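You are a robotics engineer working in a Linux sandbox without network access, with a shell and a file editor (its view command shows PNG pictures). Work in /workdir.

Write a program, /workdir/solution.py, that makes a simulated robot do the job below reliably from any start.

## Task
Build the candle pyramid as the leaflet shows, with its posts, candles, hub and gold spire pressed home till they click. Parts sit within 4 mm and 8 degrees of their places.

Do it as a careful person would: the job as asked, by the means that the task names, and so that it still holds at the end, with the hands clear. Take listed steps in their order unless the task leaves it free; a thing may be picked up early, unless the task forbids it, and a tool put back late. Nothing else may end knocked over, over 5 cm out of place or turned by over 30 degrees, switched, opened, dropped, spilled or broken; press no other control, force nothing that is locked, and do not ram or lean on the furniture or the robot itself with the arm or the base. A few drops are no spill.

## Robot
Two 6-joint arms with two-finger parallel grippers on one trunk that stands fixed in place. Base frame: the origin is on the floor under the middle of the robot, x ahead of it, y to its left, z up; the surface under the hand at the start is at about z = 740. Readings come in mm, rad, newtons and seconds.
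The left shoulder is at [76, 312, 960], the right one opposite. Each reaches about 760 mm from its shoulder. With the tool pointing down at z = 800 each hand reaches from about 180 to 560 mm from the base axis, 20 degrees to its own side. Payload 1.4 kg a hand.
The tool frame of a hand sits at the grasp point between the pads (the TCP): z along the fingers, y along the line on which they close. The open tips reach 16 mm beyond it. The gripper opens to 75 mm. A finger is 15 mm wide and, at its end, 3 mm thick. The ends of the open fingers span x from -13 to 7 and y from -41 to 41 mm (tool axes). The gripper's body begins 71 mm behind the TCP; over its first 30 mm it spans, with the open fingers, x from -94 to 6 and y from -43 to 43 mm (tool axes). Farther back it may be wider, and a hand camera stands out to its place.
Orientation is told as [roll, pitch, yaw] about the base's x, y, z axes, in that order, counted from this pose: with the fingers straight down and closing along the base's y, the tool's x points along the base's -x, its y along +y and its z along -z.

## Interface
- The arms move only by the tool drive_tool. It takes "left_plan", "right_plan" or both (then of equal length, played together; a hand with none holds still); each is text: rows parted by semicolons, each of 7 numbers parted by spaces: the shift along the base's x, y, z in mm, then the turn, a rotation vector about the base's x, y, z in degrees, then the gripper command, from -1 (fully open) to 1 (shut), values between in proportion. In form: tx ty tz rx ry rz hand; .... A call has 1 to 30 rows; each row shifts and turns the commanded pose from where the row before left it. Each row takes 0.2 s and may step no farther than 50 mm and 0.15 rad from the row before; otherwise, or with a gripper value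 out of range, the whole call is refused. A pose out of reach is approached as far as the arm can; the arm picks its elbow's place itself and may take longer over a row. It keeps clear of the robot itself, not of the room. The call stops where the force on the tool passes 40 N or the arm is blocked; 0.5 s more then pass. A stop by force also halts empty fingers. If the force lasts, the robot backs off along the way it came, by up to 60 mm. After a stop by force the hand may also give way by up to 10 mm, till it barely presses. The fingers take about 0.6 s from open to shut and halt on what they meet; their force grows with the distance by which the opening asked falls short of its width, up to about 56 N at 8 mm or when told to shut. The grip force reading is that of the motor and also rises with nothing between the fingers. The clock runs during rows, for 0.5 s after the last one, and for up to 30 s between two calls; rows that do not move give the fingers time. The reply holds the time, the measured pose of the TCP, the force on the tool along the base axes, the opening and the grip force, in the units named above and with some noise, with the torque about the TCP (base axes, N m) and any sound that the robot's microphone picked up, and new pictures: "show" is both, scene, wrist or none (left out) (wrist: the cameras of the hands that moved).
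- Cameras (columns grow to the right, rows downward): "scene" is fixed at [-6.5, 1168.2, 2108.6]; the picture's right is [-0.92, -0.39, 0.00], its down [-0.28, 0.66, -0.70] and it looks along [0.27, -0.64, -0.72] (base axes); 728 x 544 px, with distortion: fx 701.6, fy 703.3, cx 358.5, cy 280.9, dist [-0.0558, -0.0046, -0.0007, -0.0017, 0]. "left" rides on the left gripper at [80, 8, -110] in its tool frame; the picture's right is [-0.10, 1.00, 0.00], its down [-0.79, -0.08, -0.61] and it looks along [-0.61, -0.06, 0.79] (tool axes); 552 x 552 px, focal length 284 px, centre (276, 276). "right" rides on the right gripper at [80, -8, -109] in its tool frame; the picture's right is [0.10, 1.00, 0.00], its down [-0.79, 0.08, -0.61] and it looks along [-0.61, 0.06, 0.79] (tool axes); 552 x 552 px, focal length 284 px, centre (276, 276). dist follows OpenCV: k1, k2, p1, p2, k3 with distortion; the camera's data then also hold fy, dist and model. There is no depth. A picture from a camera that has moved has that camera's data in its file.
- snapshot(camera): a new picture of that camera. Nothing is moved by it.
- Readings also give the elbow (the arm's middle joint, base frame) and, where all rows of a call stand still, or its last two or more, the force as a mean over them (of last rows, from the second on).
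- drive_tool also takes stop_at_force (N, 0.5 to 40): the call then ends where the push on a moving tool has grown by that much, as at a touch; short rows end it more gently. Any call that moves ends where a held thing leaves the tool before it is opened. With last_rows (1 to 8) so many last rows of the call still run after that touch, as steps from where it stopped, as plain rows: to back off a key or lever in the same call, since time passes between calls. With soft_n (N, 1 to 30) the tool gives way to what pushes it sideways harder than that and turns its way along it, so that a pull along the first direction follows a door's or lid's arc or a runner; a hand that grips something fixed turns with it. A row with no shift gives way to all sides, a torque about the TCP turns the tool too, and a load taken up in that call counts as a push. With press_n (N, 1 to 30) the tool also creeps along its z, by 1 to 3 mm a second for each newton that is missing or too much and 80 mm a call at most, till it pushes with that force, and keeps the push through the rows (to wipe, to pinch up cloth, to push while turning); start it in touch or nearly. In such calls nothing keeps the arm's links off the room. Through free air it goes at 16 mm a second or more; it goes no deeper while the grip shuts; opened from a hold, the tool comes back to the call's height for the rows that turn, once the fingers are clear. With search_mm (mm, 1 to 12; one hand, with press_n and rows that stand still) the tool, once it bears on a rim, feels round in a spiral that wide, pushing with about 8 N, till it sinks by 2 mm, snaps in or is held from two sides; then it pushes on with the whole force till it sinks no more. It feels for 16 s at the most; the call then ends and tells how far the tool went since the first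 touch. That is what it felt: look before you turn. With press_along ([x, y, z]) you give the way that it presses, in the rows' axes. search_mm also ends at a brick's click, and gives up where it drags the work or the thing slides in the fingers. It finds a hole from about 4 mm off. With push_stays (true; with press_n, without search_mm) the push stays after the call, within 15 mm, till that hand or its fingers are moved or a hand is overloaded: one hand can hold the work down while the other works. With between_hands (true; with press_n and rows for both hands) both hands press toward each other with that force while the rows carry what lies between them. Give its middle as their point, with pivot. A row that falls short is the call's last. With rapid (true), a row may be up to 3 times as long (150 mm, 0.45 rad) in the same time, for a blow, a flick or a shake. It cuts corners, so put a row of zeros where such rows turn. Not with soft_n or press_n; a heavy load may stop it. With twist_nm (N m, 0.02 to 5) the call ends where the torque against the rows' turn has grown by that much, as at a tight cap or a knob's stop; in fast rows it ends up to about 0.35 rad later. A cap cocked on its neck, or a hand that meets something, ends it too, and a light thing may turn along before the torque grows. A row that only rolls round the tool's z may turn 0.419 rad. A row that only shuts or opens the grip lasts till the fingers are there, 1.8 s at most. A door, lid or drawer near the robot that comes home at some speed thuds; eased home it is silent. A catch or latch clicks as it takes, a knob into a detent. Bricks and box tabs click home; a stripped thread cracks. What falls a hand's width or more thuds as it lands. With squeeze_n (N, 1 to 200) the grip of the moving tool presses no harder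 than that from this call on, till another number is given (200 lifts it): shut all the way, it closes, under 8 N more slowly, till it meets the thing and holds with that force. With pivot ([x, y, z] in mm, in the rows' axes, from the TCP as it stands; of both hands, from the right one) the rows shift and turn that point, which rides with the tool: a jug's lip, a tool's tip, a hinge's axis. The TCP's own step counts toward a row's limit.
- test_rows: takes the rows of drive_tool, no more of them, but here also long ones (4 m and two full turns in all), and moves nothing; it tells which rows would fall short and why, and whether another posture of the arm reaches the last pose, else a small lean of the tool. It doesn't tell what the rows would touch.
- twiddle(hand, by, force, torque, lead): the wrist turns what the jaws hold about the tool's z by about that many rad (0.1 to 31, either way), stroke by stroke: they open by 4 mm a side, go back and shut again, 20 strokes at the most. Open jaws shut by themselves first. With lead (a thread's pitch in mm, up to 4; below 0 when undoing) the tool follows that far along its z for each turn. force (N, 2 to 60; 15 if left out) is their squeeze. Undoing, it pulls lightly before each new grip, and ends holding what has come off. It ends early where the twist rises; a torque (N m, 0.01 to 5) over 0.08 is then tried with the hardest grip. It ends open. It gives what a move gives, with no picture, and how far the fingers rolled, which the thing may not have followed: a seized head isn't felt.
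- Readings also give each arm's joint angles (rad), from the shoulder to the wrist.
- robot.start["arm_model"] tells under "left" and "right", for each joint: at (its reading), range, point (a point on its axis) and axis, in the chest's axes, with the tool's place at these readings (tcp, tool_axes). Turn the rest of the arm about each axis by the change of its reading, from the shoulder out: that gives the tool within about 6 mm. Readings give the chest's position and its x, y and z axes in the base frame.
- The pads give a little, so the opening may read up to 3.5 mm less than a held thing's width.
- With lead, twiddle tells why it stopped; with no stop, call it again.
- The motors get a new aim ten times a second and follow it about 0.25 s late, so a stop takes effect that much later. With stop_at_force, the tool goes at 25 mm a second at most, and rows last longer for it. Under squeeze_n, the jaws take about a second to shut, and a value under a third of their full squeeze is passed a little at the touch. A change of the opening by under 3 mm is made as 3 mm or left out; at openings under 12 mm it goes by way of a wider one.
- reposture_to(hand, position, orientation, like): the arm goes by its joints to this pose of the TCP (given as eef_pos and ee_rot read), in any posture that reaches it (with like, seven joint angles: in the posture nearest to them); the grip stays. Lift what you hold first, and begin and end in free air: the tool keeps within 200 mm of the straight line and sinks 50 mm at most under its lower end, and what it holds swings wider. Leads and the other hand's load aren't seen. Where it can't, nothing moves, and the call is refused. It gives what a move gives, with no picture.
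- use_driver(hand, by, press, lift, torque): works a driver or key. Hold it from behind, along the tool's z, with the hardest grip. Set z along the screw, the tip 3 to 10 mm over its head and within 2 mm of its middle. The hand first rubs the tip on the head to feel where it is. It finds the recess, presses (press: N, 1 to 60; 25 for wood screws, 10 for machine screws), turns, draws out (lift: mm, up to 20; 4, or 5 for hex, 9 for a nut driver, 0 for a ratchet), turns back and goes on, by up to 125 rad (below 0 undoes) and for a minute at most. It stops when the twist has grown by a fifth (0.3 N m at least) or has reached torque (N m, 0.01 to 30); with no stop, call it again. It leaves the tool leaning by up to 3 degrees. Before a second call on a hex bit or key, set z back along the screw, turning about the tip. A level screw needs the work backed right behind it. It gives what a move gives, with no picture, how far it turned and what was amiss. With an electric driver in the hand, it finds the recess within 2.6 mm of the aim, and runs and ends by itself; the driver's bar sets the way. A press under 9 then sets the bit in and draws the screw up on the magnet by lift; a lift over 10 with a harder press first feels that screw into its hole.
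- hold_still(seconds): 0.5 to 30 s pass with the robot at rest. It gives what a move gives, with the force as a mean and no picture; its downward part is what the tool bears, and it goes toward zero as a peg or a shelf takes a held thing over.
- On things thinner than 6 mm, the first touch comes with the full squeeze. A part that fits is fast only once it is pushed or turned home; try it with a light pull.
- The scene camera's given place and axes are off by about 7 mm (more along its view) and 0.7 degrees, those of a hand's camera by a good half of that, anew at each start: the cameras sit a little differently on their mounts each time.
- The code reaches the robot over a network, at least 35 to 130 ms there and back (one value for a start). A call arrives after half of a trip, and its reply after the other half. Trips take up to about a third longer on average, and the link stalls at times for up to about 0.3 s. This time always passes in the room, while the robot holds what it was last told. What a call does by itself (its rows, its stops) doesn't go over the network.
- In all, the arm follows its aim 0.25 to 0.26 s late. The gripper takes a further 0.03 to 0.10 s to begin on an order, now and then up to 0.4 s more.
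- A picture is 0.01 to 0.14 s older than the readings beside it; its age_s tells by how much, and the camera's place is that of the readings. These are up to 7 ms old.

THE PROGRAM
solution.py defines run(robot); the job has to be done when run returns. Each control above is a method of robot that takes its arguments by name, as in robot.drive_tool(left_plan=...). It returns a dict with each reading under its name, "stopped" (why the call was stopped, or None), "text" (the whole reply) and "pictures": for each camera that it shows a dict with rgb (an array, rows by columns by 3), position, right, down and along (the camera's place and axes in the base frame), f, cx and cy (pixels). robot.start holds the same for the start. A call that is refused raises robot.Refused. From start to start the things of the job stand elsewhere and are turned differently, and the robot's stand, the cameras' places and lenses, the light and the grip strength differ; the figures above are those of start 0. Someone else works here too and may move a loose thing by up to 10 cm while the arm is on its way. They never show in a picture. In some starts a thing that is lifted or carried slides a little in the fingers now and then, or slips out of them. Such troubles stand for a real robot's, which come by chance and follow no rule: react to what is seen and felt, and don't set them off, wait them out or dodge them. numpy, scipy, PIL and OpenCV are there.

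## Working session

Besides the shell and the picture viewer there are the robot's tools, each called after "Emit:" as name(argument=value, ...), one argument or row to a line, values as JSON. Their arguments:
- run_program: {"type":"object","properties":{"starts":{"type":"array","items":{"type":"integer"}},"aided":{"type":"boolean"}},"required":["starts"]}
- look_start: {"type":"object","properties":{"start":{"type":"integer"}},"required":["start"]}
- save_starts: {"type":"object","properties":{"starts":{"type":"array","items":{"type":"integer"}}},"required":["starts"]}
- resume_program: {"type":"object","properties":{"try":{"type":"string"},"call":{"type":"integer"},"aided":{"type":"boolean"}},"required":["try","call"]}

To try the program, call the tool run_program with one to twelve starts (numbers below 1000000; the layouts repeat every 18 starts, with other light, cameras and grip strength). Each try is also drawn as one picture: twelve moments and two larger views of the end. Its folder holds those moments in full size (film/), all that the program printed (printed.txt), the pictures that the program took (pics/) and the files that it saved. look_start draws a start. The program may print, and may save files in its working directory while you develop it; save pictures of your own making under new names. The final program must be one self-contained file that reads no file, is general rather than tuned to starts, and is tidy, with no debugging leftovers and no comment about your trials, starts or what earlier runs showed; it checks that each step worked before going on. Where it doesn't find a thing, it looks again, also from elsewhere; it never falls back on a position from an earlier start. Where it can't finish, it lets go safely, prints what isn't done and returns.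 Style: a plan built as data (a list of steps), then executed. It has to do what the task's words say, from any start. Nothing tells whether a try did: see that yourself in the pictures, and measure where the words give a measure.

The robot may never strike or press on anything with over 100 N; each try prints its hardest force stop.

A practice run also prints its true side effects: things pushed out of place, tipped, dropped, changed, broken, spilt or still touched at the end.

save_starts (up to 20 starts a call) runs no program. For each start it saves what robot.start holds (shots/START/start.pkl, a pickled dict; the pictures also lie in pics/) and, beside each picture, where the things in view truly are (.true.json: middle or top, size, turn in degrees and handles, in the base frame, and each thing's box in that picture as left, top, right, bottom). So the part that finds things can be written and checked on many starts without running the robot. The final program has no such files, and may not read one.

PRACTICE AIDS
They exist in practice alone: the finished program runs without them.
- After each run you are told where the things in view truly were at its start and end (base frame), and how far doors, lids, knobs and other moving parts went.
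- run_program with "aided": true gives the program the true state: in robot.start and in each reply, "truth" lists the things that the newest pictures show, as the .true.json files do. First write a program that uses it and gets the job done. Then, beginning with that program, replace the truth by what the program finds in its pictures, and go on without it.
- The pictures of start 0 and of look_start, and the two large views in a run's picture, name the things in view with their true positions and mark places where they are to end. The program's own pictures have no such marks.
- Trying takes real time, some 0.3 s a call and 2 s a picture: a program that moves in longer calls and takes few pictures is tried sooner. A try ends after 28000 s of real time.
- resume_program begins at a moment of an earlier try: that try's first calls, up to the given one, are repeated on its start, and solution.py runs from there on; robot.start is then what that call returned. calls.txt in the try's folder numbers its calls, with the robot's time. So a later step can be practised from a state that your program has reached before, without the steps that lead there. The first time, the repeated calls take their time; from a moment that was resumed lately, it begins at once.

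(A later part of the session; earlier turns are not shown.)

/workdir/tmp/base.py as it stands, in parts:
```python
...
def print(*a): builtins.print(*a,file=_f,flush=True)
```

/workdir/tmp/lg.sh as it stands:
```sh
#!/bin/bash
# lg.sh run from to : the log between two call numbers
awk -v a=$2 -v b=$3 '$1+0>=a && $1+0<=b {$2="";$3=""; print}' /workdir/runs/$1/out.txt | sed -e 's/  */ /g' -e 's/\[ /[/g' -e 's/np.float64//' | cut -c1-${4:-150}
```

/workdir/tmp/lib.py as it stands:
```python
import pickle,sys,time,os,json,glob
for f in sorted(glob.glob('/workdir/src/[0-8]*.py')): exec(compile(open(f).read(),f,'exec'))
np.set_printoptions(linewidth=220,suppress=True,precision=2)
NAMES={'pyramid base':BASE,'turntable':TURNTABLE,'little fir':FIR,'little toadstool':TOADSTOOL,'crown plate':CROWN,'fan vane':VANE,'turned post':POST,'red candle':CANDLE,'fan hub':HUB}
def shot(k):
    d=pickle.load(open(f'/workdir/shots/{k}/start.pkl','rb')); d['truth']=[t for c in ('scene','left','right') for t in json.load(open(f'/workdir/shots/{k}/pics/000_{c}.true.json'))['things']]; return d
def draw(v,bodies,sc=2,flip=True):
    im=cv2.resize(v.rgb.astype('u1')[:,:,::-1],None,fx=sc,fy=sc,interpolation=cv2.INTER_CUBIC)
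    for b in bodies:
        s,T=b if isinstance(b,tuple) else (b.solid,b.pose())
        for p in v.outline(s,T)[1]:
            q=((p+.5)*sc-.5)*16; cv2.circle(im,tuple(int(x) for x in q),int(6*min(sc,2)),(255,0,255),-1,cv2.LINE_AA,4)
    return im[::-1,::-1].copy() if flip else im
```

```bash
cd /workdir; tmp/lg.sh 030_start209 690 745 170; echo; tmp/lg.sh 030_start211 622 638 170
```

```text
690 line <621.4 -380.9 805.8 p44 h-7> err [0.58 -0.82 -1.41] F [-0.9 -0.9 -1. ]
691 look right spire 0.81/44 hand [18.29 0.98 30.32]
691 seating
692 travel right <498.3 -47.9 1004.0 p45 h55> [0.22 1.21 -2.15] q3 1.35
693 look right spire 0.76/47 hub 0.81/29 OFF [0.22 -0.36 31.14] tilt 0.7 hand [18.32 0.92 30.06]
693 enter 9.50 -1 11
695 look right spire 0.72/43 hub 0.79/27 base 0.89/11 OFF [0.75 0.05 12.76] tilt 0.7 hand [18.44 0.91 29.92]
697 look right spire 0.68/41 hub 0.77/25 base 0.90/10 OFF [0.47 0.29 12.26] tilt 0.5 hand [18.53 0.91 29.76]
698 line <498.6 -46.9 975.7 p45 h55> err [4.14 2.08 4.39] F [0.7 -0.5 4.6] OFF [5.88 0.05 10.08] tilt 1.6
700 best_spin 0
700 look right spire 0.68/42 hub 0.77/25 base 0.90/12 OFF [-0.35 -0.53 11.89] tilt 0.4 hand [18.61 0.87 29.57]
701 line <498.1 -48.0 975.5 p46 h54> err [1.19 0.4 3. ] F [0.6 -0.2 0.3] OFF [1.13 -0.78 8.56] tilt 0.8
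703 best_spin 0
703 look right spire 0.70/33 hub 0.80/26 base 0.89/12 OFF [-0.52 -1.37 13.44] tilt 0.8 hand [18.61 0.75 29.53]
705 look right spire 0.68/39 hub 0.75/28 base 0.89/10 OFF [-0.46 -0.79 12.97] tilt 0.8 hand [18.7 0.71 29.49]
706 line <497.7 -48.5 975.4 p47 h53> err [-0.34 0.22 -1.49] F [-0.9 -0.8 -0.4] OFF [-0.64 -0.42 4.01] tilt 0.8
706 sink -1
707 line <497.3 -48.3 968.9 p47 h53> err [1.76 1.36 3.69] F [1. -0.6 1.5] OFF [1.89 -0.11 2.78] tilt 1.4
708 line <498.2 -47.4 968.8 p47 h53> err [0.37 0.54 4.17] F [1.2 0.8 1.3] OFF [2.01 0.12 3.3 ] tilt 2.3
709 line <497.7 -47.4 968.7 p48 h53> err [1.61 0.86 3.76] F [-0.1 -1.4 3.1] OFF [3.26 0.03 2.88] tilt 3.0
709 bottom_out
710 push 7 F [-1. -0.5 8.3] gap 14.4 OFF [2.03 -0.63 -0.02] tilt 2.6
711 push 12 F [-1.3 -1.4 14.7] gap 14.4 OFF [1.77 -0.38 -2.09] tilt 2.7
712 !! heard: snap, pop, pop
712 push 16 F [-1.9 -1. 17.8] gap 14.4 OFF [2.2 -0. -4.42] tilt 2.8
713 !! heard: pop
713 push 20 F [-2.4 -1.4 16.7] gap 14.4 OFF [3.18 0.65 -4.45] tilt 3.0
714 !! heard: snap
714 push 25 F [-4.3 -1.9 17.6] gap 14.4 OFF [4.18 1.46 -4.76] tilt 3.1
715 push 30 F [-3.6 -2.3 18.6] gap 14.4 OFF [4.98 1.32 -4.89] tilt 3.5
715 let_go right hub
716 relax F [-0.1 0. 0.4] OFF [6.73 2.32 0.91] tilt 4.3
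717 grip 21.90 gap 21.2 F [-0.37 -0.51 0.07]
718 line <500.8 -43.9 1021.7 p50 h51> err [-0.02 0.21 -0.26] F [2.1 -0.4 -0.2]
719 best_spin 0
719 look right spire 0.67/34
719 misfit 4.89 aside -1.54 high 3.8 deg, clicks 6
719 TROUBLE the spire is not home
719 recover spire
720 relax F [0.4 -0.3 -0.2]
721 line <500.9 -43.8 1070.4 p50 h51> err [0.75 0.1 0.15] F [-1.7 0.6 -0.7]
722 travel right <424.4 -78.3 1043.0 p21 h30> [0.55 2.15 1.06] q3 0.88
723 best_spin 0
723 look right base 0.74/149
723 search
723 fit fit the spire
723 misfit 3.99 aside -1.01 high 4.8 deg, clicks 6
723 pick right spire <-8.5 3.1 34.3 p50 h-20>
723 reach right spire <-8.5 3.1 34.3 p50 h-20> 29.60
724 travel right <497.6 -45.1 1019.7 p55 h43> [0.66 0.34 2.06] q3 1.59
725 look right spire 0.71/37
726 line <498.0 -45.9 982.2 p55 h43> err [-1.86 0.08 0.79] F [-0.6 -0.3 0.2]
727 look right spire 0.53/34
728 line <497.4 -46.0 968.6 p55 h42> err [-0.47 -0.75 -1.83] F [-0.1 -1.6 1.1]
731 grip 0.00 gap 14.4 F [0.33 -0.56 0.92]
732 line <497.5 -45.6 999.4 p54 h42> err [-1.41 -1.33 -9.09] F [0.4 0.4 -2.5] OFF [0.98 0.29 21.28] tilt 3.9
733 look right spire 0.51/39 vane 0.16/56 vane 0.22/63 vane 0.16/107 vane 0.31/90 vane 0.24/77 hub 0.04/31 OFF [0.69 0.77 22.32] tilt 3.8 hand [18.93 0.46 27.4 ]
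733 seating
734 travel right <498.1 -47.4 1001.7 p50 h49> [-1.55 -0.63 -8.1 ] q3 1.53
735 mend hub ((0.004808937725464323), 36) <504.0 -40.5 912.5 p0 h44>
735 TROUBLE the hub does not show where it should
735 look right spire 0.54/40 hub 0.00/36 vane 0.17/51 vane 0.31/58 vane 0.13/98 vane 0.26/70 vane 0.24/72 OFF [-2.12 0.04 25.31] tilt 0.9 hand [19.08 0.56 27.22]
735 recover hub
736 relax F [2.2 1.8 -0.3] OFF [-2.15 -0.03 25.64] tilt 0.8
737 line <496.9 -48.1 1044.0 p49 h49> err [-3.12 -1.25 -9.32] F [-2.6 -1. -2.9] OFF [-6.28 0.42 66.14] tilt 2.1
738 travel right <421.2 -81.8 1043.0 p21 h30> [2.93 3.72 -2.87] q3 0.95
739 best_spin -15
739 confirm base None 4 False
739 mend base ((0.4396894589567461), 146) <504.2 -40.0 740.2 p0 h7>
739 look right base 0.44/146 vane 0.25/49 vane 0.24/35 vane 0.32/60 vane 0.34/83 post 0.20/42 post 0.42/47 crown 0.13/46 turnta 0.02/31 spire 0.25/35 OFF [-93.89 6.94 71.
739 search
740 !! heard: pop
740 TROUBLE the right arm did not get there
741 TROUBLE the right arm did not get there
742 TROUBLE the right arm did not get there
743 TROUBLE the right arm did not get there
744 TROUBLE the right arm did not get there
745 TROUBLE the right arm did not get there

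622 look right vane 0.77/37 hub 0.82/38 base 0.90/17 OFF [-0.92 0.82 16.23] tilt 6.8 hand [14.02 0.1 13.73]
624 look right vane 0.76/37 hub 0.80/42 base 0.89/18 OFF [-0.39 1. 16.26] tilt 7.0 hand [14.03 0.08 13.71]
625 line <517.9 -51.4 968.4 p35 h41> err [2.48 1.36 3.91] F [0.6 1. 3.9] OFF [2.88 0.25 15.34] tilt 6.2
627 best_spin 0
627 look right vane 0.73/42 hub 0.82/47 base 0.89/15 OFF [0.19 1.7 17.12] tilt 6.3 hand [14.03 0.06 13.69]
629 look right vane 0.78/39 hub 0.81/38 base 0.91/14 OFF [2.16 -0.18 17.27] tilt 7.0 hand [14.06 0.05 13.66]
631 look right vane 0.76/42 hub 0.83/43 base 0.91/16 OFF [1.13 0.54 17.61] tilt 7.1 hand [14.09 0.03 13.61]
632 !! heard: pop, pop
632 line <521.2 -50.7 968.2 p35 h41> err [3.09 1.99 5.35] F [1.7 0.9 5.1] OFF [5.26 -0.14 16.77] tilt 6.3
633 !! heard: snap, snap
634 best_spin 0
634 look right vane 0.75/37 hub 0.83/33 base 0.91/19 OFF [-0.54 0.46 14.43] tilt 7.6 hand [14.09 0.04 13.56]
636 look right vane 0.75/38 hub 0.85/35 base 0.90/19 OFF [-1.09 0.66 15.27] tilt 7.3 hand [14.11 0.04 13.53]
638 look right vane 0.79/44 hub 0.81/47 base 0.89/18 OFF [-1.45 0.73 17.79] tilt 7.0 hand [14.13 0.06 13.5 ]
```

```bash
cd /workdir; tmp/lg.sh 030_start207 376 383 150; echo ...;  tmp/lg.sh 030_start207 425 450 150; echo ...; tmp/lg.sh 030_start207 497 525 150; echo ...; tmp/lg.sh 030_start207 630 660 150
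```

```text
376 line <505.5 -30.4 911.1 p38 h0> err [0.07 0.47 2.58] F [0.1 0. 0.3] OFF [-0.24 0.15 9.24] tilt 0.5
378 look right crown 0.69/128 base 0.79/94 OFF [-0.27 -0.75 14.69] tilt 0.2 hand [39.72 -0.05 -8.17]
379 !! heard: pop
379 line <506.3 -30.5 910.8 p38 h0> err [0.8 0.66 3.71] F [0. -0.2 1.1] OFF [0.86 -0.63 10.35] tilt 0.3
380 !! heard: snap
381 look right crown 0.72/125 base 0.78/93 OFF [-0.91 -0.48 14.08] tilt 0.9 hand [39.53 -0.05 -8.41]
383 look right crown 0.72/125 base 0.81/90 OFF [0. 0.28 15.03] tilt 0.2 hand [39.5 -0.07 -8.53]
...
426 grip 0.00 gap 9.1 F [-0.1 -0.03 0.84]
427 line <339.9 -451.9 820.9 p41 h7> err [-0.18 -0.25 -0.05] F [-0.3 -0.3 -1.4]
428 look right vane 0.66/36 base 0.68/41 hand [13.53 0.04 13.03]
428 put_aside right
428 seating
429 travel right <343.9 -453.6 822.7 p36 h7> [-0.11 0.76 0.37] q3 2.46
430 look right vane 0.66/36 vane r 0.83/115 base 0.80/45 OFF [0.11 0.05 39.83] tilt 6.6 hand [13.56 0. 13.06]
430 enter 15.50 -1 11
432 look right vane 0.57/34 vane r 0.82/106 base 0.71/37 OFF [-0.57 0.01 17.73] tilt 7.0 hand [13.59 0.05 13.05]
433 line <343.3 -453.8 794.7 p36 h7> err [-0.27 0.39 -0.08] F [-0.4 -0.6 1.2] OFF [-0.72 0.38 11.41] tilt 6.9
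434 line <340.0 -453.9 791.9 p41 h8> err [-0.51 -1.43 -0.71] F [2.1 -0.2 -0.6] OFF [-1.7 -1.34 7.72] tilt 2.5
434 sink -1
435 line <339.5 -455.3 785.7 p41 h7> err [0.08 0.63 0.37] F [-1. 0.5 2.3] OFF [-1.19 -0.69 2.56] tilt 1.9
436 line <339.1 -454.7 782.5 p41 h7> err [0.48 -0. 0.87] F [-1.1 -0.2 3. ] OFF [-1.16 -0.75 -0.13] tilt 1.8
436 let_go right vane rack
437 relax F [-0.7 0.6 1.3] OFF [-0.54 -0.41 0.26] tilt 1.8
438 grip 16.60 gap 16.1 F [-0.34 0.31 -0.04]
439 line <340.1 -454.3 828.8 p41 h7> err [-0.92 0.76 -0.53] F [-0.1 1.7 -2. ]
440 look right vane 0.48/51 base 0.75/46
440 TROUBLE the vane lay badly in the fingers
440 recover None
441 relax F [-0.3 -0.6 -0.1]
442 line <339.4 -453.0 877.7 p41 h7> err [0.07 0.26 -0.26] F [0.6 -0.1 -0.3]
442 search
442 fit fit the vane
442 misfit 463.78 aside -171.68 high 40.6 deg, clicks 7
442 aim fit the vane
442 turn_rotor -0.72 0.19
442 pick right vane <-0.6 0.0 18.8 p50 h0>
442 reach right vane <-0.6 0.0 18.8 p50 h0> 24.00
443 travel right <339.1 -452.9 829.0 p47 h7> [0.59 0.59 0.92] q3 2.63
444 mend vane ((0.42728704870701256), 53) <338.8 -453.8 765.3 p4 h7>
444 look right vane 0.43/53 base 0.66/32
445 line <339.1 -452.9 798.1 p46 h7> err [-0.57 0.47 -0.18] F [-0.4 0. 0.7]
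446 look right vane 0.54/48 base 0.77/14
447 line <338.8 -452.7 784.2 p47 h7> err [-1. 0.45 -0.89] F [1. -0.5 -0.1]
448 grip 0.00 gap 9.1 F [-0.41 -0.06 1.25]
449 line <337.9 -452.8 820.8 p46 h7> err [-0.04 -0.83 -0.42] F [-0.2 0.8 -1.2] OFF [-1.14 -0.98 37.86] tilt 4.3
450 look right vane 0.68/34 base 0.64/35 OFF [-1.21 -0.56 37.6 ] tilt 4.2 hand [12.72 0.05 12.58]
450 seating
...
498 look right vane 0.66/44 hub 0.82/126 base 0.90/11 OFF [-0.68 -1.8 18.46] tilt 7.3 hand [13.25 -0.02 12.71]
500 look right vane 0.67/43 hub 0.84/132 base 0.90/10 OFF [-0.61 -0.98 17.65] tilt 7.7 hand [13.26 -0.03 12.7 ]
502 look right vane 0.65/45 hub 0.82/141 base 0.90/10 OFF [-0.09 -0.1 18.43] tilt 7.4 hand [13.27 -0.04 12.68]
503 line <485.0 -12.1 967.3 p43 h52> err [-0.14 0.01 1.16] F [0.4 0.6 -0.2] OFF [-0.14 0.01 12.66] tilt 7.4
504 line <483.0 -14.5 965.6 p48 h52> err [0.48 -0.08 -0.93] F [1.9 0.8 0.2] OFF [0.08 -0.45 8.73] tilt 2.4
504 sink -1
505 line <483.5 -14.5 959.2 p48 h52> err [0.16 0.01 0.33] F [0.4 -0.5 1.3] OFF [0.21 -0.56 3.55] tilt 2.4
506 line <483.6 -14.6 954.9 p48 h52> err [1.16 0.2 1.78] F [-0.1 0.7 2. ] OFF [1.12 -1.4 0.78] tilt 2.2
506 bottom_out
506 let_go right hub
507 relax F [-0.7 0.6 -0.4] OFF [1.52 -1.14 1.17] tilt 2.1
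508 !! heard: pop
508 grip 16.60 gap 17.1 F [-0.63 -0.53 0.06]
509 !! heard: snap
509 line <484.3 -13.5 1002.1 p48 h52> err [-0.32 -0.46 -1.07] F [0.7 -0.6 -1.4]
510 best_spin 0
510 look right vane 0.53/54
510 misfit 1.37 aside -0.16 high 4.1 deg, clicks 7
511 CHECKPOINT before step 16 call 511 real 2958 s
511 === STEP 16 fit the vane
511 fit fit the vane
511 misfit 398.94 aside -172.61 high 103.9 deg, clicks 7
511 aim fit the vane
511 turn_rotor -2.82 0.19
511 stroke_plan (1.94 right <-3.1 0.0 21.3 p50 h0> vane vane -1.10)
511 stroke right <-3.1 0.0 21.3 p50 h0> vane vane -1.10
511 reach right vane <-3.1 0.0 21.3 p50 h0> 18.00
512 travel right <482.1 -16.2 1004.0 p47 h49> [-0.45 -1.37 0.19] q3 1.46
513 look right vane 0.46/59
514 line <481.0 -16.3 973.0 p49 h43> err [0.56 1.28 2.1 ] F [1.2 0. 1.2]
515 mend vane ((0.6554934548362119), 31) <483.5 -14.6 936.2 p11 h34>
515 look right vane 0.66/31
517 line <484.3 -13.5 957.6 p38 h34> err [-0. 1.5 0.36] F [-1.5 -1.3 -0.3]
517 TROUBLE the right arm does not reach
517 recover None
518 relax F [-0.5 -0.1 -0.3]
519 line <484.9 -12.9 1008.3 p38 h34> err [1.11 0.63 3.29] F [-1.4 -1.1 -0.4]
519 search
519 fit fit the vane
519 misfit 399.05 aside -172.51 high 103.9 deg, clicks 7
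519 aim fit the vane
519 turn_rotor -2.82 0.19
519 stroke_plan (3.05 left <-4.6 0.0 20.3 p56 h0> vane vane -1.10)
519 stroke left <-4.6 0.0 20.3 p56 h0> vane vane -1.10
519 reach left vane <-4.6 0.0 20.3 p56 h0> 18.00
520 travel right <285.0 -330.0 1000.0 p14 h0> [-1.37 -0.33 -0.7 ] q3 1.96
521 travel left <485.3 -32.1 1002.7 p55 h-10> [0.71 -2.01 2.5 ] q3 1.39
522 mend vane ((0.41958569225648873), 52) <489.6 -32.4 937.4 p1 h-10>
522 look left vane 0.42/52 vane 0.40/87
523 line <485.2 -31.9 971.8 p55 h-10> err [1.69 -0.88 2.25] F [0.1 -0.4 -1. ]
524 look left vane 0.55/25 vane 0.39/76
...
630 relax F [-0.1 -0.3 -0.6] OFF [0.49 -0.06 -0.25] tilt 1.2
631 grip 16.60 gap 17.1 F [-0.08 -0.38 -0.26]
632 line <482.8 -15.7 1000.6 p49 h45> err [-0.2 -0.73 -2.58] F [0.1 0.4 -0.5]
633 best_spin 0
633 look right vane 0.55/59 vane 0.34/48
633 misfit 0.43 aside -0.05 high 3.5 deg, clicks 7
634 CHECKPOINT before step 19 call 634 real 3906 s
634 === STEP 19 fit the vane
634 fit fit the vane
634 misfit 272.91 aside -172.75 high 101.4 deg, clicks 7
634 aim fit the vane
634 turn_rotor 0.32 0.19
634 stroke_plan (1.40 right <73.4 -0.0 11.7 p37 h180> vane vane -1.06)
634 stroke right <73.4 -0.0 11.7 p37 h180> vane vane -1.06
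634 reach right vane <73.4 -0.0 11.7 p37 h180> 43.00
635 travel right <396.1 -82.9 989.1 p49 h32> [2.22 -0.52 1. ] q3 2.06
636 mend vane ((0.33630697626372025), 66) <459.0 -42.9 937.0 p12 h-147>
636 look right vane 0.34/66 base 0.84/62 vane 0.39/31
637 line <396.4 -82.8 946.5 p49 h32> err [4.14 1.68 5.98] F [0.6 0.3 2.1]
638 mend vane ((0.2798007571358251), 61) <459.1 -43.3 937.1 p12 h-147>
638 TROUBLE the vane does not show where it should
638 look right vane 0.28/61 base 0.83/88
638 recover vane
639 relax F [-0.7 -0.3 -0.2]
640 line <400.7 -80.4 1003.3 p51 h32> err [-0.36 -0.58 -1.24] F [0.4 0. -1.4]
641 travel right <378.5 -80.7 1056.6 p17 h32> [-0.1 -0.95 0.66] q3 0.98
642 best_spin 0
642 look right base 0.58/141
642 search
642 fit fit the vane
642 misfit 270.32 aside -172.70 high 113.1 deg, clicks 7
642 aim fit the vane
642 turn_rotor 0.31 0.19
642 stroke_plan (1.15 right <73.4 -0.0 11.7 p37 h180> vane vane -1.26)
642 stroke right <73.4 -0.0 11.7 p37 h180> vane vane -1.26
642 reach right vane <73.4 -0.0 11.7 p37 h180> 43.00
643 travel right <408.3 -96.4 989.1 p49 h43> [-0.22 0.76 0.9 ] q3 2.03
644 mend vane ((0.3205120089757527), 72) <462.0 -45.0 937.1 p12 h-136>
644 look right vane 0.32/72 base 0.86/53
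645 line <408.6 -96.5 946.5 p49 h43> err [4.59 0.27 4.94] F [0.1 0.5 1.3]
646 mend vane ((0.2366736516411361), 60) <462.1 -45.1 937.1 p12 h-136>
646 TROUBLE the vane does not show where it should
646 look right vane 0.24/60 base 0.86/62 vane 0.45/44 fir 0.39/55
646 recover vane
647 relax F [0.2 0.3 -0.6]
648 line <412.9 -96.5 1002.4 p51 h43> err [-0.1 -0.99 -1.34] F [0.2 0.7 -1.5]
649 travel right <381.2 -82.0 1056.6 p17 h32> [-1.06 -1.86 0.12] q3 0.97
650 best_spin 0
650 look right base 0.57/110 vane 0.36/70
650 search
650 fit fit the vane
650 misfit 266.64 aside -172.69 high 125.5 deg, clicks 7
650 aim fit the vane
650 turn_rotor 0.32 0.19
650 stroke_plan (1.31 right <73.4 -0.0 11.7 p37 h180> vane vane -1.48)
650 stroke right <73.4 -0.0 11.7 p37 h180> vane vane -1.48
650 reach right vane <73.4 -0.0 11.7 p37 h180> 43.00
651 travel right <424.8 -108.4 989.1 p49 h56> [-0.06 -0.84 -0.39] q3 1.93
652 mend vane ((0.2987776241515621), 69) <466.1 -46.5 937.1 p12 h-123>
652 TROUBLE the vane does not show where it should
652 look right vane 0.30/69 base 0.89/38
652 recover vane
653 relax F [0.7 1.3 0.5]
654 line <424.0 -109.0 1038.5 p48 h56> err [-0.42 -0.88 -1.01] F [-0.5 1.5 -0.4]
655 travel right <384.9 -82.9 1056.6 p17 h31> [-1.06 -1.22 0.36] q3 0.96
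656 best_spin 0
656 look right base 0.57/110 vane 0.39/67
656 search
656 fit fit the vane
656 misfit 266.45 aside -172.71 high 125.6 deg, clicks 7
656 aim fit the vane
656 turn_rotor 0.31 0.19
656 stroke_plan (1.31 right <73.4 -0.0 11.7 p37 h180> vane vane -1.48)
656 stroke right <73.4 -0.0 11.7 p37 h180> vane vane -1.48
656 reach right vane <73.4 -0.0 11.7 p37 h180> 43.00
657 travel right <425.1 -108.7 989.1 p49 h56> [-0.25 -0.79 -0.5 ] q3 1.93
658 mend vane ((0.31176834221495986), 72) <466.2 -46.7 937.1 p12 h-123>
658 look right vane 0.31/72 base 0.90/38
659 line <425.2 -108.6 946.5 p49 h56> err [4.05 2.22 6.51] F [0.4 0.5 1.5]
660 mend vane ((0.23684234366383758), 64) <466.4 -46.9 937.1 p12 h-123>
660 TROUBLE the vane does not show where it should
660 look right vane 0.24/64 base 0.79/44 fir 0.44/48 toadst 0.23/56
660 recover vane
```

```bash
cd /workdir; python - <<'E'
import cv2, numpy as np
ims=[cv2.imread(f'runs/030_start207/v{n:04d}.jpg') for n in (510,515,636,638)]
print(ims[0].shape)
o=np.vstack([np.hstack(ims[:2]),np.hstack(ims[2:])])
cv2.imwrite('tmp/a.png',cv2.resize(o,None,fx=.8,fy=.8,interpolation=cv2.INTER_AREA))
E
```

```text
(774, 1104, 3)
```

View /workdir/tmp/a.png

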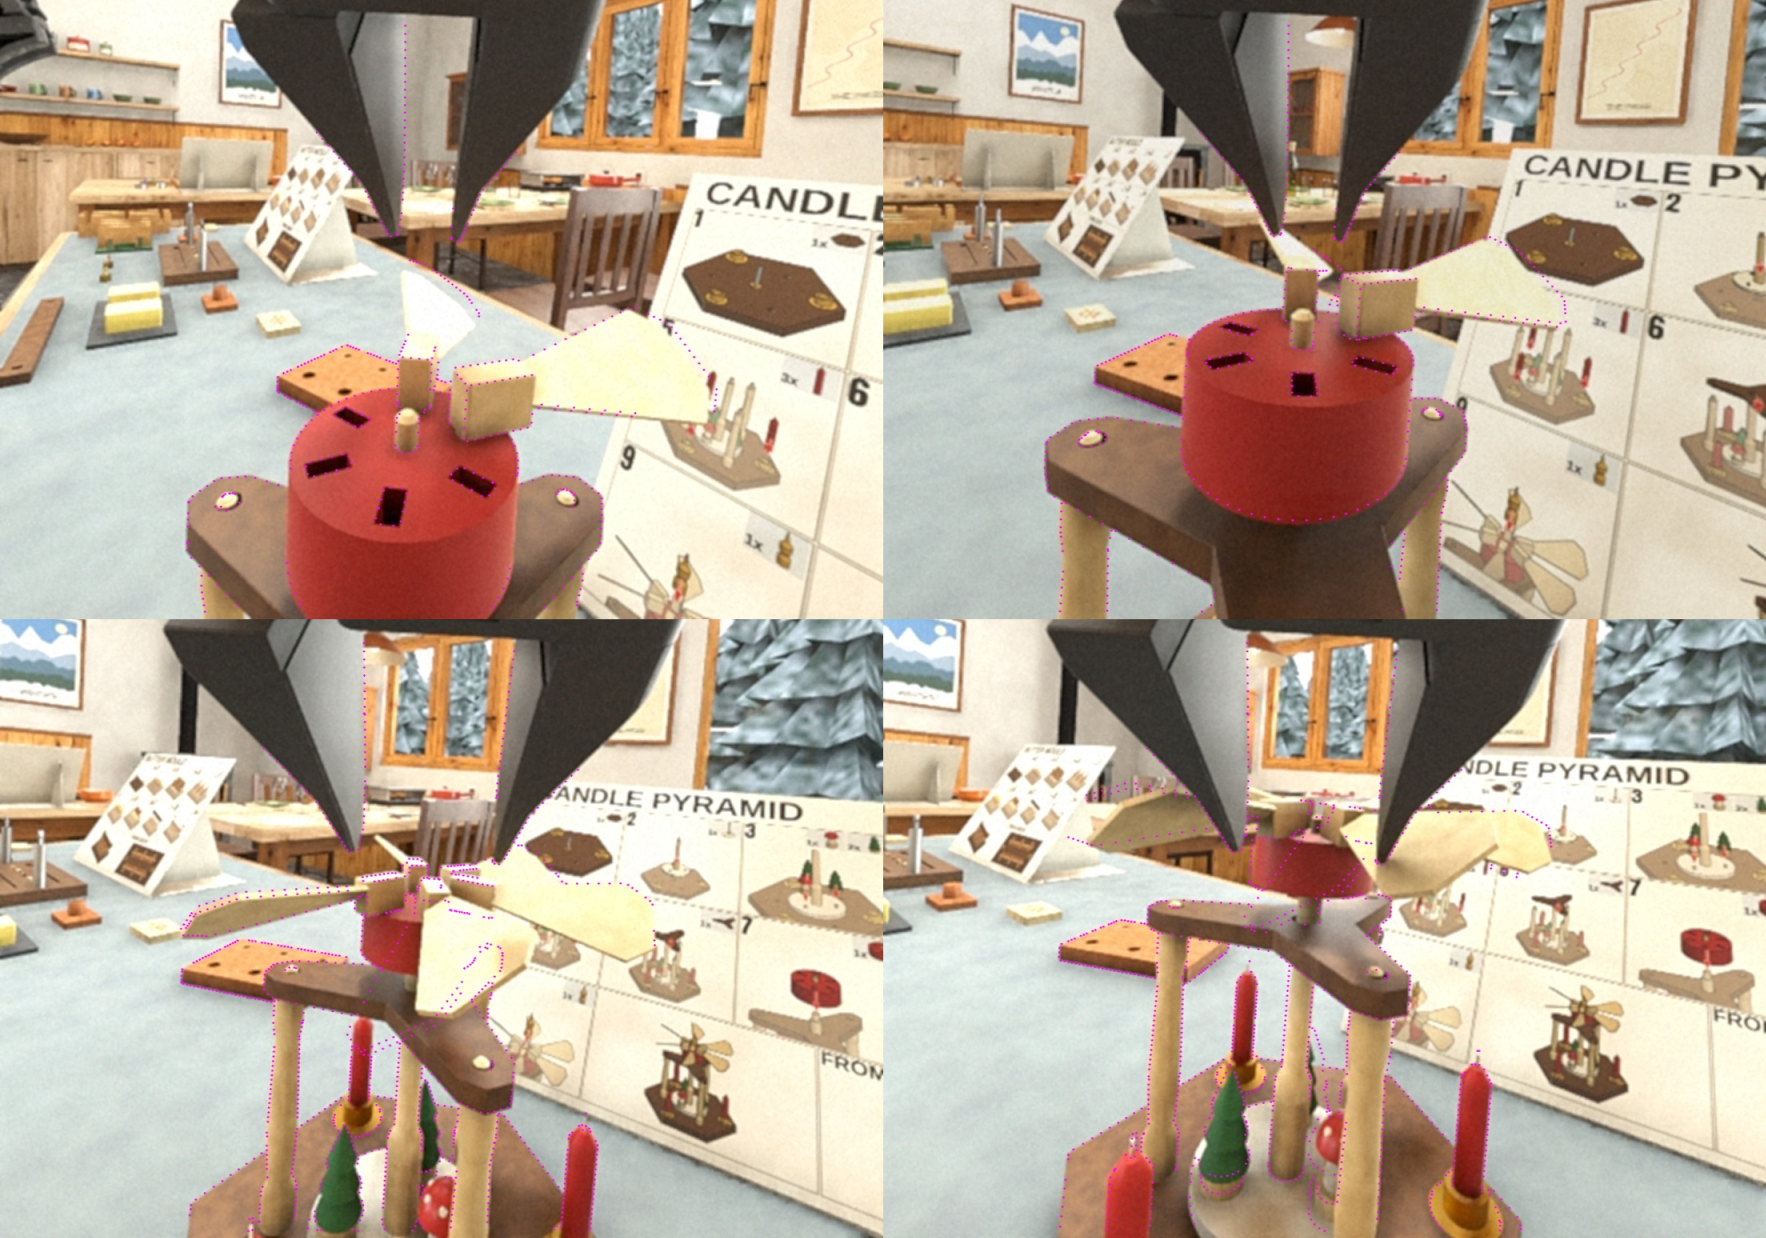

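```bash
cd /workdir; tmp/lg.sh 030_start202 460 482 150; echo ...;  tmp/lg.sh 030_start202 612 621 150; echo ...; tmp/lg.sh 030_start202 706 724 150; echo ...; tmp/lg.sh 030_start209 452 468 150
```

```text
461 look right vane 0.74/40 hub 0.83/146 base 0.87/20 OFF [0.63 -0.85 17.08] tilt 7.1 hand [12.89 0.33 13.64]
463 look right vane 0.75/39 hub 0.83/141 base 0.87/20 OFF [0.35 -0.8 16.3 ] tilt 7.2 hand [12.88 0.34 13.6 ]
465 look right vane 0.76/37 hub 0.82/149 base 0.86/21 OFF [0.72 -0.22 15.1 ] tilt 7.1 hand [12.92 0.36 13.62]
466 line <512.6 -27.5 967.6 p41 h47> err [0.4 0.09 0.51] F [-0.1 0.4 0.7] OFF [1.09 -0.45 12. ] tilt 7.0
467 line <510.9 -29.7 965.2 p46 h47> err [0.35 0.63 -1.02] F [2.5 1. 0.6] OFF [1.55 -0.18 7.98] tilt 2.4
467 sink -1
468 line <511.2 -29.1 958.6 p46 h47> err [0.97 0.87 1.13] F [-0.7 -0.5 0.6] OFF [2.94 -0.34 3.6 ] tilt 2.3
469 line <511.5 -28.9 955.2 p46 h47> err [1.26 1.32 -0.42] F [-1.7 -0.6 -0.3] OFF [4.01 -0.44 -1.42] tilt 1.9
469 bottom_out
469 let_go right hub
470 relax F [1.2 0.9 0.9] OFF [4.64 -0.09 0.45] tilt 1.8
471 grip 16.50 gap 15.9 F [-0.67 -0.55 -0.33]
472 line <512.8 -27.3 1001.2 p46 h47> err [0.3 -1.06 -1.06] F [0.2 -1. -1. ]
473 best_spin 0
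473 look right vane 0.68/50
473 misfit 3.20 aside -1.54 high 0.5 deg, clicks 4
473 TROUBLE the vane is not home
473 recover vane
474 relax F [-1.7 -1.7 -1. ]
475 line <513.0 -27.2 1049.6 p46 h48> err [0.89 0.14 0.43] F [-1.2 -1.1 -0.5]
476 travel right <412.5 -72.4 1044.1 p25 h31> [0.76 -0.27 -3.35] q3 1.10
477 best_spin 0
477 look right base 0.59/127
477 search
477 fit fit the vane
477 misfit 1.43 aside -0.81 high 0.5 deg, clicks 4
477 reach right vane <-2.1 0.0 17.8 p56 h0> 24.00
478 travel right <511.5 -29.8 999.5 p53 h47> [0.12 -0.4 0.91] q3 1.53
479 look right vane 0.77/46
480 line <511.2 -30.1 968.7 p53 h47> err [1.78 -0.47 1.1 ] F [-0.1 -0.2 1. ]
481 look right vane 0.75/36
482 line <511.0 -30.2 954.7 p53 h47> err [0.72 0.15 -1.21] F [0.1 0.2 0.7]
...
612 line <367.0 -336.2 798.5 p41 h-7> err [0.73 -0.24 -0.64] F [-1. 0.5 1. ]
613 look right vane 0.65/42 base 0.68/55
614 line <367.0 -336.3 784.5 p41 h-7> err [-0.52 -0.43 -0.13] F [-0.3 -0.3 0.2]
615 grip 0.00 gap 9.0 F [-0.54 0.53 1.41]
616 line <365.8 -336.5 820.5 p41 h-7> err [0.02 -0.1 -0.87] F [0. 0.1 -1.9]
617 look right vane 0.66/36 base 0.70/49 hand [12.94 0.09 13.37]
617 put_aside right
617 seating
618 travel right <369.6 -337.4 822.4 p36 h-7> [-0.62 0.79 -0.21] q3 2.57
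619 look right vane 0.68/37 vane r 0.85/234 base 0.72/54 OFF [-0.68 0.95 39.63] tilt 6.7 hand [13.05 0.08 13.38]
619 enter 15.50 -1 11
621 look right vane 0.55/38 vane r 0.84/220 base 0.71/50 OFF [-0.3 -1.68 18.53] tilt 6.8 hand [13.08 0.1 13.34]
...
706 look right vane 0.76/22 hub 0.80/37 OFF [-0.95 0.79 18.36] tilt 6.9 hand [13.29 0. 12.42]
708 look right vane 0.72/23 hub 0.80/34 OFF [0.23 0.06 18.7 ] tilt 6.4 hand [13.3 -0.02 12.34]
709 line <514.0 -28.3 967.1 p43 h43> err [2.55 1.72 4.9 ] F [0.8 0.6 2.3] OFF [3.78 -0.57 16.36] tilt 5.5
711 best_spin 0
711 look right vane 0.77/21 hub 0.82/32 OFF [-0.23 -0.95 17.97] tilt 6.5 hand [13.41 -0.02 12.25]
713 look right vane 0.74/22 hub 0.79/34 OFF [-1.22 0.4 18.08] tilt 6.6 hand [13.52 -0.03 12.13]
714 line <512.9 -28.8 967.1 p42 h42> err [-0.19 0.45 -0.33] F [0. 0. 0.5] OFF [-1.08 0.85 11.17] tilt 6.7
715 line <510.5 -30.5 963.9 p47 h42> err [-0. 0.69 -1.22] F [-0.7 0.3 0.1] OFF [-0.67 1.18 6.95] tilt 1.8
715 sink -1
716 line <510.5 -29.8 957.2 p47 h42> err [-0.11 0.07 -0.89] F [-0.2 0. 1. ] OFF [-0.68 1.41 0.56] tilt 1.8
716 bottom_out
716 let_go right hub
717 relax F [-1.1 -0.5 -1.4] OFF [-0.82 1.5 0.96] tilt 1.8
718 grip 16.50 gap 17.1 F [-0.55 0.22 -0.17]
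719 line <511.1 -28.8 1002.6 p47 h42> err [-0.51 -0.46 -1.63] F [0.5 0.2 -0.6]
720 best_spin 0
720 look right vane 0.45/44
720 misfit 0.07 aside 0.23 high 13.2 deg, clicks 4
720 TROUBLE the vane is not home
720 recover vane
721 relax F [-0.1 0.6 0.5]
722 line <511.0 -28.3 1049.9 p47 h42> err [-1.59 -1. -0.86] F [-2.1 -1.4 -2.1]
723 travel right <420.0 -66.8 1050.8 p21 h31> [1.04 -0.16 0.52] q3 0.84
724 best_spin 0
724 look right base 0.52/89
724 search
724 fit fit the vane
724 misfit 0.95 aside 0.54 high 13.0 deg, clicks 4
724 reach right vane <-0.6 0.0 18.8 p50 h0> 24.00
...
452 look right vane 0.78/35 hub 0.82/157 base 0.85/34 OFF [-0.19 -0.7 15.87] tilt 7.1 hand [12.36 0.15 13.41]
453 line <519.1 -24.6 966.9 p40 h46> err [1.78 1.12 3.75] F [0.1 0. 2.8] OFF [2.13 -1.26 15.23] tilt 6.7
455 best_spin 0
455 look right vane 0.81/31 hub 0.84/151 base 0.86/36 OFF [0.27 0.56 13.25] tilt 8.1 hand [12.36 0.14 13.33]
456 line <518.4 -23.8 966.9 p39 h46> err [-0.07 -0.15 0.09] F [0.8 0.5 1. ] OFF [0.05 0.5 11.59] tilt 8.2
457 line <516.3 -26.1 964.1 p44 h46> err [0.11 -0.15 -0.22] F [2.6 1.5 0.7] OFF [-0.26 0.34 8.38] tilt 3.7
457 sink -1
458 line <516.4 -26.3 958.4 p43 h46> err [0.29 0.21 5.93] F [1.8 1.1 0.2] OFF [0.23 0.27 8.81] tilt 3.4
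459 line <516.3 -26.4 958.9 p44 h46> err [0.84 -0.05 5.4 ] F [1.9 0.5 0. ] OFF [0.28 -0.38 8.71] tilt 3.4
459 bottom_out
460 push 3 F [1.9 1.3 2.1] gap 8.8 OFF [-1.94 -0.45 5.01] tilt 3.9
460 let_go right hub
461 relax F [-0.5 -0.3 0.7] OFF [-1.05 -0.17 5.72] tilt 3.7
462 grip 16.30 gap 16.0 F [0.8 0.54 0.05]
463 line <516.2 -27.3 1006.3 p43 h46> err [-1.21 -1.25 -3.31] F [-2.7 -0.5 -1.2]
464 best_spin 0
464 look right vane 0.68/49 base 0.90/11
464 misfit 2.59 aside 4.16 high 2.1 deg, clicks 7
464 TROUBLE the vane is not home
464 recover vane
465 relax F [1. -0.3 -1.1]
466 line <513.9 -28.1 1053.7 p43 h46> err [-1.28 -1.23 -0.79] F [-1.7 -0.3 -0.1]
467 travel right <422.2 -76.6 1036.8 p25 h30> [-4.11 -1.83 -1.78] q3 1.12
468 best_spin 0
468 look right base 0.67/150
468 search
468 fit fit the vane
468 misfit 1.83 aside 3.57 high 1.7 deg, clicks 7
468 reach right vane <-2.1 0.0 17.8 p56 h0> 24.00
```

```bash
cd /workdir; cat tmp/ck.py; cat tmp/zoom.py; cat tmp/mock.py | head -80; ls runs/030_start207/ck_* | head -30
```

```text
exec(open('/workdir/tmp/lib.py').read()); exec(open('/workdir/src/90_plan.py').read())
_d = open('/workdir/tmp/dev.py').read(); exec(_d[_d.index('class Pack('):_d.index('def key(')])
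def load(f):
    u = Unpack(open(f, 'rb')); u.robot = None; return u.load()[0]
# zoom.py out scale half kindname file.pkl ... : zoomed crops round the foot of the held (or named) part, without and with the model
exec(open('/workdir/tmp/lib.py').read())
out, sc, half, name = sys.argv[1], int(sys.argv[2]), int(sys.argv[3]), sys.argv[4]
KINDS = {k.name: k for k in (BASE, POST_RACK, VANE_RACK, TURNTABLE, FIR, TOADSTOOL, POST, CANDLE, CROWN, HUB, VANE, SPIRE)}
cols = []
for f in sys.argv[5:]:
    rgb, arm, cam, tool, gap, parts, truth = pickle.load(open(f, 'rb'))
    v = View(dict(rgb=rgb, f=283.8, cx=276, cy=276, position=cam[:3, 3], right=cam[:3, 0], down=cam[:3, 1], along=cam[:3, 2]))
    sol = [(KINDS[n].solid, T) for n, T, q, l in parts] + [(fi, tool @ at(0, s * gap / 2, 0)) for s, fi in zip((1, -1), FINGERS)]
    v.arrange(sol)
    n, T, q, l = min((p for p in parts if p[0] == name), key=lambda p: np.linalg.norm(p[1][:3, 3] - tool[:3, 3]))
    c = v.project(carry(T, (0, 0, 3)))[0].astype(int).clip(half, 551 - half)
    ims = [draw(v, b, sc, False)[(c[1] - half) * sc:(c[1] + half) * sc, (c[0] - half) * sc:(c[0] + half) * sc][::-1, ::-1].copy() for b in ([], sol)]
    cv2.putText(ims[0], f[-9:-4], (4, 16), 0, .55, (0, 255, 255), 1, cv2.LINE_AA); cols.append(np.vstack(ims))
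cv2.imwrite(out, np.hstack(cols))
# smoke test of the whole plan with perfect sight and no contact: mock.py start
import sys, json, pickle, os
os.makedirs('/tmp/mock', exist_ok=True); os.chdir('/tmp/mock')
exec(compile(open('/workdir/solution.py').read(), 'solution.py', 'exec'))
from scipy.spatial.transform import Rotation as Rot
k = int(sys.argv[1]); st = pickle.load(open(f'/workdir/shots/{k}/start.pkl', 'rb'))
things = [t for t in json.load(open(f'/workdir/shots/{k}/pics/000_scene.true.json'))['things']]
tr = lambda n: [t for t in things if t['name'] == n]
class Fake:
    Refused = type('Refused', (Exception,), {})
    def __init__(s):
        s.start = st; s.t = 0; s.arms = {n: Arm(n, st) for n in HANDS}; s.cmd = {n: a.forward(a.command)[0] for n, a in s.arms.items()}; s.r = dict(st)
    def drive_tool(s, **kw):
        n = 'left' if 'left_plan' in kw else 'right'; rows = np.array([[float(x) for x in r.split()] for r in kw[n + '_plan'].split(';')]); assert len(rows) <= 30
        for r in rows:
            assert np.linalg.norm(r[:3]) <= 50 and np.linalg.norm(r[3:6]) * DEG <= .15 and abs(r[6]) <= 1, r
            s.cmd[n] = moved(s.cmd[n], np.r_[r[:3], r[3:6] * DEG]); a = s.arms[n]; q = a.solve(s.cmd[n]); a.load = B.world.arms[n].load; tr_ = a.trail(q); a.angles = np.clip(a.angles, q + tr_[1], q + tr_[0])
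        T = a.forward(a.angles)[0]; s.t += .2 * len(rows) + .5; gap = (1 - r[6]) / 2 * 75
        if gap < 1: gap = min(B.world.kit, key=lambda b: np.linalg.norm(carry(b.pose(), b.solid.skin) - T[:3, 3], axis=1).min() + 99 * (not b.kind.width)).kind.width if not B.world.arms[n].load else B.world.arms[n].load.kind.width
        s.r.update({'time': s.t, n + '_eef_pos': T[:3, 3], n + '_ee_rot': Rot.from_matrix(T[:3, :3] @ np.diag([-1., 1, -1])).as_euler('xyz'), n + '_finger_gap': gap, 'text': '', 'stopped': None})
        return dict(s.r)
def place(w):
    def put(kind, x, y, yaw=0, i=0): w.put(w.all(kind)[i], None, at(x, y, TABLE, yaw * DEG), np.zeros(6))
    t = tr('pyramid base')[0]; put(BASE, *t['centre'][:2], t['yaw'] + 90)
    t = tr('turntable')[0]; put(TURNTABLE, *t['centre'][:2], t['yaw'] + 90)
    for i, c in enumerate(([t['centre'] for t in tr('little fir')] + [(330, 300), (300, 230)])[:2]): put(FIR, *c[:2], 0, i)
    put(TOADSTOOL, *([t['centre'] for t in tr('little toadstool')] + [(400, 150)])[0][:2])
    t = tr('crown plate')[0]; put(CROWN, *t['centre'][:2], t['yaw'] + 90)
    c = np.mean([t['centre'] for t in tr('turned post') + tr('red candle')], 0); put(POST_RACK, *c[:2], tr('turned post')[0]['yaw'] + 90)
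    c = np.mean([t['centre'] for t in tr('fan vane')], 0); y = tr('fan vane')[0]['yaw']; put(VANE_RACK, *(c[:2] - 36 * np.array([np.cos(y * DEG), np.sin(y * DEG)])), y)
    put(HUB, 540, -450); put(SPIRE, 620, -420)
def fake_look(self, arm, *needed): note('look', arm.name); self.spun = None; self.quality = {b: (.8, 100) for b in self.world.parts}
Sight.look = fake_look; Sight.calibrate = lambda s, a: None
def fake_push(self, arm, force, point): self.world.clicks += force > 10
Moves.push = fake_push; Moves.coax = lambda s, arm, p, d: s.line(arm, shifted(arm.pose(), -UP * min(d, 1.5)), free=False)
_init = Builder.__init__
def init(self, robot):
    global B; _init(self, robot); B = self; place(self.world)
Builder.__init__ = init; checkpoint = lambda b, i: None
run(Fake()); print(k, 'calls', ST['calls'], 'time', ST['time'], 'real', time.time() - T0)
runs/030_start207/ck_1044.6_275_330_1001_482_-13_998.pkl
runs/030_start207/ck_134.1_432_-14_847_282_-331_996.pkl
runs/030_start207/ck_215.9_434_-7_859_281_-332_996.pkl
runs/030_start207/ck_300.6_436_-9_860_281_-332_997.pkl
runs/030_start207/ck_339.6_461_-27_962_281_-332_997.pkl
runs/030_start207/ck_375.9_428_-86_932_281_-332_997.pkl
runs/030_start207/ck_410.1_528_-20_928_280_-332_997.pkl
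runs/030_start207/ck_44.7_393_92_970_284_-330_997.pkl
runs/030_start207/ck_444.1_426_32_930_280_-332_997.pkl
runs/030_start207/ck_507.9_280_328_1002_512_-105_872.pkl
runs/030_start207/ck_537.8_506_49_874_279_-329_996.pkl
runs/030_start207/ck_571.1_375_-28_876_279_-330_995.pkl
runs/030_start207/ck_631.9_279_330_1000_504_-26_949.pkl
runs/030_start207/ck_672.9_278_330_1000_467_-31_979.pkl
runs/030_start207/ck_751.6_277_330_1000_484_-10_998.pkl
runs/030_start207/ck_823.3_277_330_1000_484_-10_1001.pkl
runs/030_start207/ck_88.2_462_-27_960_282_-331_997.pkl
runs/030_start207/ck_928.1_276_330_1001_485_-12_1002.pkl
runs/030_start207/ck_983.7_275_330_1001_483_-9_999.pkl
```

```bash
cd /workdir; tmp/lg.sh 030_start210 422 490 140
```

```text
422 CHECKPOINT before step 14 call 422 real 2627 s
422 === STEP 14 fit the vane
422 fit fit the vane
422 misfit 499.30 aside -171.94 high 57.3 deg, clicks 7
422 aim fit the vane
422 turn_rotor -1.07 0.19
422 pick right vane <-0.6 0.0 18.8 p50 h0>
422 reach right vane <-0.6 0.0 18.8 p50 h0> 24.00
423 travel right <360.8 -276.0 828.6 p47 h-14> [-0.97 1.09 -0.61] q3 2.71
424 look right vane 0.67/45 base 0.79/61
425 line <360.7 -275.8 797.6 p47 h-14> err [0.02 0.45 0.17] F [0. 1. 0.9]
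426 look right vane 0.66/53 base 0.71/51
427 line <360.6 -275.8 783.6 p47 h-14> err [-0.57 -0.43 -0.9 ] F [0. 0.1 0.3]
428 grip 0.00 gap 9.0 F [-0.33 0.47 2.15]
429 line <359.5 -276.2 820.0 p47 h-14> err [0.87 -0.61 -0.24] F [0.3 0.2 -0.8]
430 look right vane 0.64/30 base 0.75/60 hand [12.97 -0.12 12.82]
430 seating
431 travel right <523.1 -49.4 994.8 p42 h41> [-0.16 -0.52 3.15] q3 1.19
432 look right vane 0.57/32 hub 0.87/163 OFF [0.12 -0.86 41.95] tilt 6.9 hand [13.03 -0.06 12.78]
432 enter 15.50 -1 11
434 look right vane 0.63/30 hub 0.82/160 base 0.83/34 OFF [1.18 -0.65 20.26] tilt 7.0 hand [13.13 -0.12 12.68]
436 look right vane 0.53/33 hub 0.83/164 base 0.79/36 OFF [0.7 -0.62 19.08] tilt 7.0 hand [13.42 -0.29 12.74]
438 look right vane 0.55/37 hub 0.78/157 base 0.84/24 OFF [3.02 -1.94 21.2 ] tilt 6.4 hand [13.39 -0.21 12.67]
440 look right vane 0.56/30 hub 0.82/161 base 0.82/34 OFF [0.62 -0.62 18. ] tilt 8.0 hand [13.44 -0.31 12.59]
441 line <525.2 -48.7 966.9 p41 h42> err [2.23 0.84 5.71] F [0.7 -0.1 0.5] OFF [3.3 -1.6 17.16] tilt 7.3
443 best_spin 0
443 look right vane 0.60/30 hub 0.84/157 base 0.83/35 OFF [1.21 -0.52 16.88] tilt 7.6 hand [13.62 -0.36 12.61]
445 look right vane 0.51/35 hub 0.83/153 base 0.83/33 OFF [1.71 -0.1 16.69] tilt 7.5 hand [13.48 -0.23 12.54]
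447 look right vane 0.53/36 hub 0.84/150 base 0.81/33 OFF [0.49 -0.07 17.52] tilt 7.6 hand [13.32 -0.17 12.48]
448 line <525.4 -48.5 966.7 p41 h42> err [2.31 1.93 5.31] F [0.4 1.2 3.9] OFF [3.96 -0.34 16.76] tilt 6.8
450 best_spin 0
450 look right vane 0.52/33 hub 0.84/151 base 0.84/31 OFF [1.41 -0.14 16.93] tilt 7.4 hand [13.21 -0.11 12.41]
452 look right vane 0.57/31 hub 0.83/158 base 0.83/34 OFF [0.85 -0.19 17.05] tilt 8.0 hand [13.24 -0.03 12.48]
454 look right vane 0.58/33 hub 0.84/154 base 0.82/33 OFF [0.31 -0.43 17.01] tilt 8.0 hand [13.36 -0.07 12.63]
455 line <526.0 -48.1 966.7 p40 h42> err [1.67 1.3 5.07] F [0.8 -0.8 3.6] OFF [2.73 -0.62 16.54] tilt 7.5
457 best_spin 0
457 look right vane 0.59/34 hub 0.85/148 base 0.83/33 OFF [1.08 -0.17 16.17] tilt 7.8 hand [13.55 -0.05 12.85]
459 look right vane 0.59/35 hub 0.83/151 base 0.82/32 OFF [-0.27 0.03 17.53] tilt 8.4 hand [13.53 -0.07 12.93]
460 line <526.2 -47.2 966.9 p40 h41> err [1.04 0.52 4.43] F [0.3 -1. 4. ] OFF [1.08 -0.29 15.9 ] tilt 8.0
462 best_spin 0
462 look right vane 0.55/32 hub 0.85/146 base 0.84/30 OFF [0.77 -0.1 16.29] tilt 8.3 hand [13.36 -0.08 12.87]
464 look right vane 0.56/34 hub 0.85/152 base 0.84/29 OFF [0.05 0.04 16.65] tilt 8.6 hand [13.25 -0.05 12.86]
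466 look right vane 0.53/34 hub 0.83/161 base 0.83/29 OFF [1.21 -0.38 16.16] tilt 8.2 hand [13.07 -0.11 12.68]
468 look right vane 0.59/34 hub 0.83/153 base 0.85/31 OFF [-0.56 0.09 17.14] tilt 8.6 hand [12.94 -0.03 12.65]
469 line <524.6 -47.6 966.4 p40 h40> err [1.24 1.18 5.06] F [0.7 -0.4 2.2] OFF [1.33 0.1 16.54] tilt 8.4
471 best_spin 0
471 look right vane 0.55/31 hub 0.84/149 base 0.85/32 OFF [-0.75 0.04 17.68] tilt 8.1 hand [12.77 0.05 12.57]
473 look right vane 0.54/35 hub 0.84/152 base 0.83/32 OFF [-1.18 0.03 18.18] tilt 8.1 hand [12.57 0.08 12.47]
474 line <523.6 -48.7 966.2 p40 h39> err [2.21 1.79 4.12] F [-1. -0.5 3. ] OFF [2.13 -0.22 15.57] tilt 7.3
476 best_spin 0
476 look right vane 0.56/34 hub 0.83/150 base 0.84/32 OFF [-1.27 0.17 17.82] tilt 7.8 hand [12.59 0.09 12.55]
477 !! heard: pop, pop, pop
478 look right vane 0.55/33 hub 0.81/161 base 0.84/27 OFF [-0.7 -0.64 17.8 ] tilt 8.3 hand [12.78 0.02 12.64]
479 line <527.4 -46.7 966.1 p40 h37> err [1.13 0.53 5.37] F [0.6 -0.2 3.1] OFF [0.7 -1.1 16.85] tilt 8.0
481 best_spin 5
481 mend hub ((0.8333172508035726), 157) <510.5 -60.7 921.5 p2 h-23>
481 look right vane 0.57/27 hub 0.83/157 base 0.86/22 OFF [-0.21 -0.2 15.32] tilt 8.5 hand [12.78 -0.12 12.51]
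483 mend hub ((0.8436253408894092), 147) <510.0 -61.0 928.4 p2 h-24>
483 look right vane 0.59/27 hub 0.84/147 base 0.85/11 OFF [-1.42 0.14 15.1 ] tilt 9.5 hand [13.1 -0.26 12.22]
484 line <528.9 -47.2 981.1 p39 h35> err [0.09 0.13 3.45] F [1.9 1.5 0.3] OFF [-1.25 0.16 14.95] tilt 9.5
486 best_spin 0
486 look right vane 0.56/25 hub 0.84/156 OFF [-4.29 0.86 16.84] tilt 10.0 hand [13.32 -0.24 12.23]
488 mend hub ((0.10299024609555478), 166) <510.9 -59.2 929.8 p3 h-25>
488 TROUBLE the hub does not show where it should
488 look right vane 0.52/29 hub 0.10/166 OFF [0.28 3.4 18.43] tilt 10.6 hand [13.54 -0.24 12.22]
488 recover hub
489 relax F [-0.4 0.2 0. ] OFF [-0.27 3.83 18.07] tilt 10.8
490 line <507.2 -53.1 1039.0 p38 h33> err [-1.09 -0.83 -0.97] F [0.2 -0.6 -0.6] OFF [-26.21 9.68 67.15] tilt 11.1
```

```bash
cd /workdir; python tmp/zoom.py tmp/a.png 3 55 vane runs/030_start210/p0{440,459,476,478,483}.pkl; echo done
```

```text
done
```

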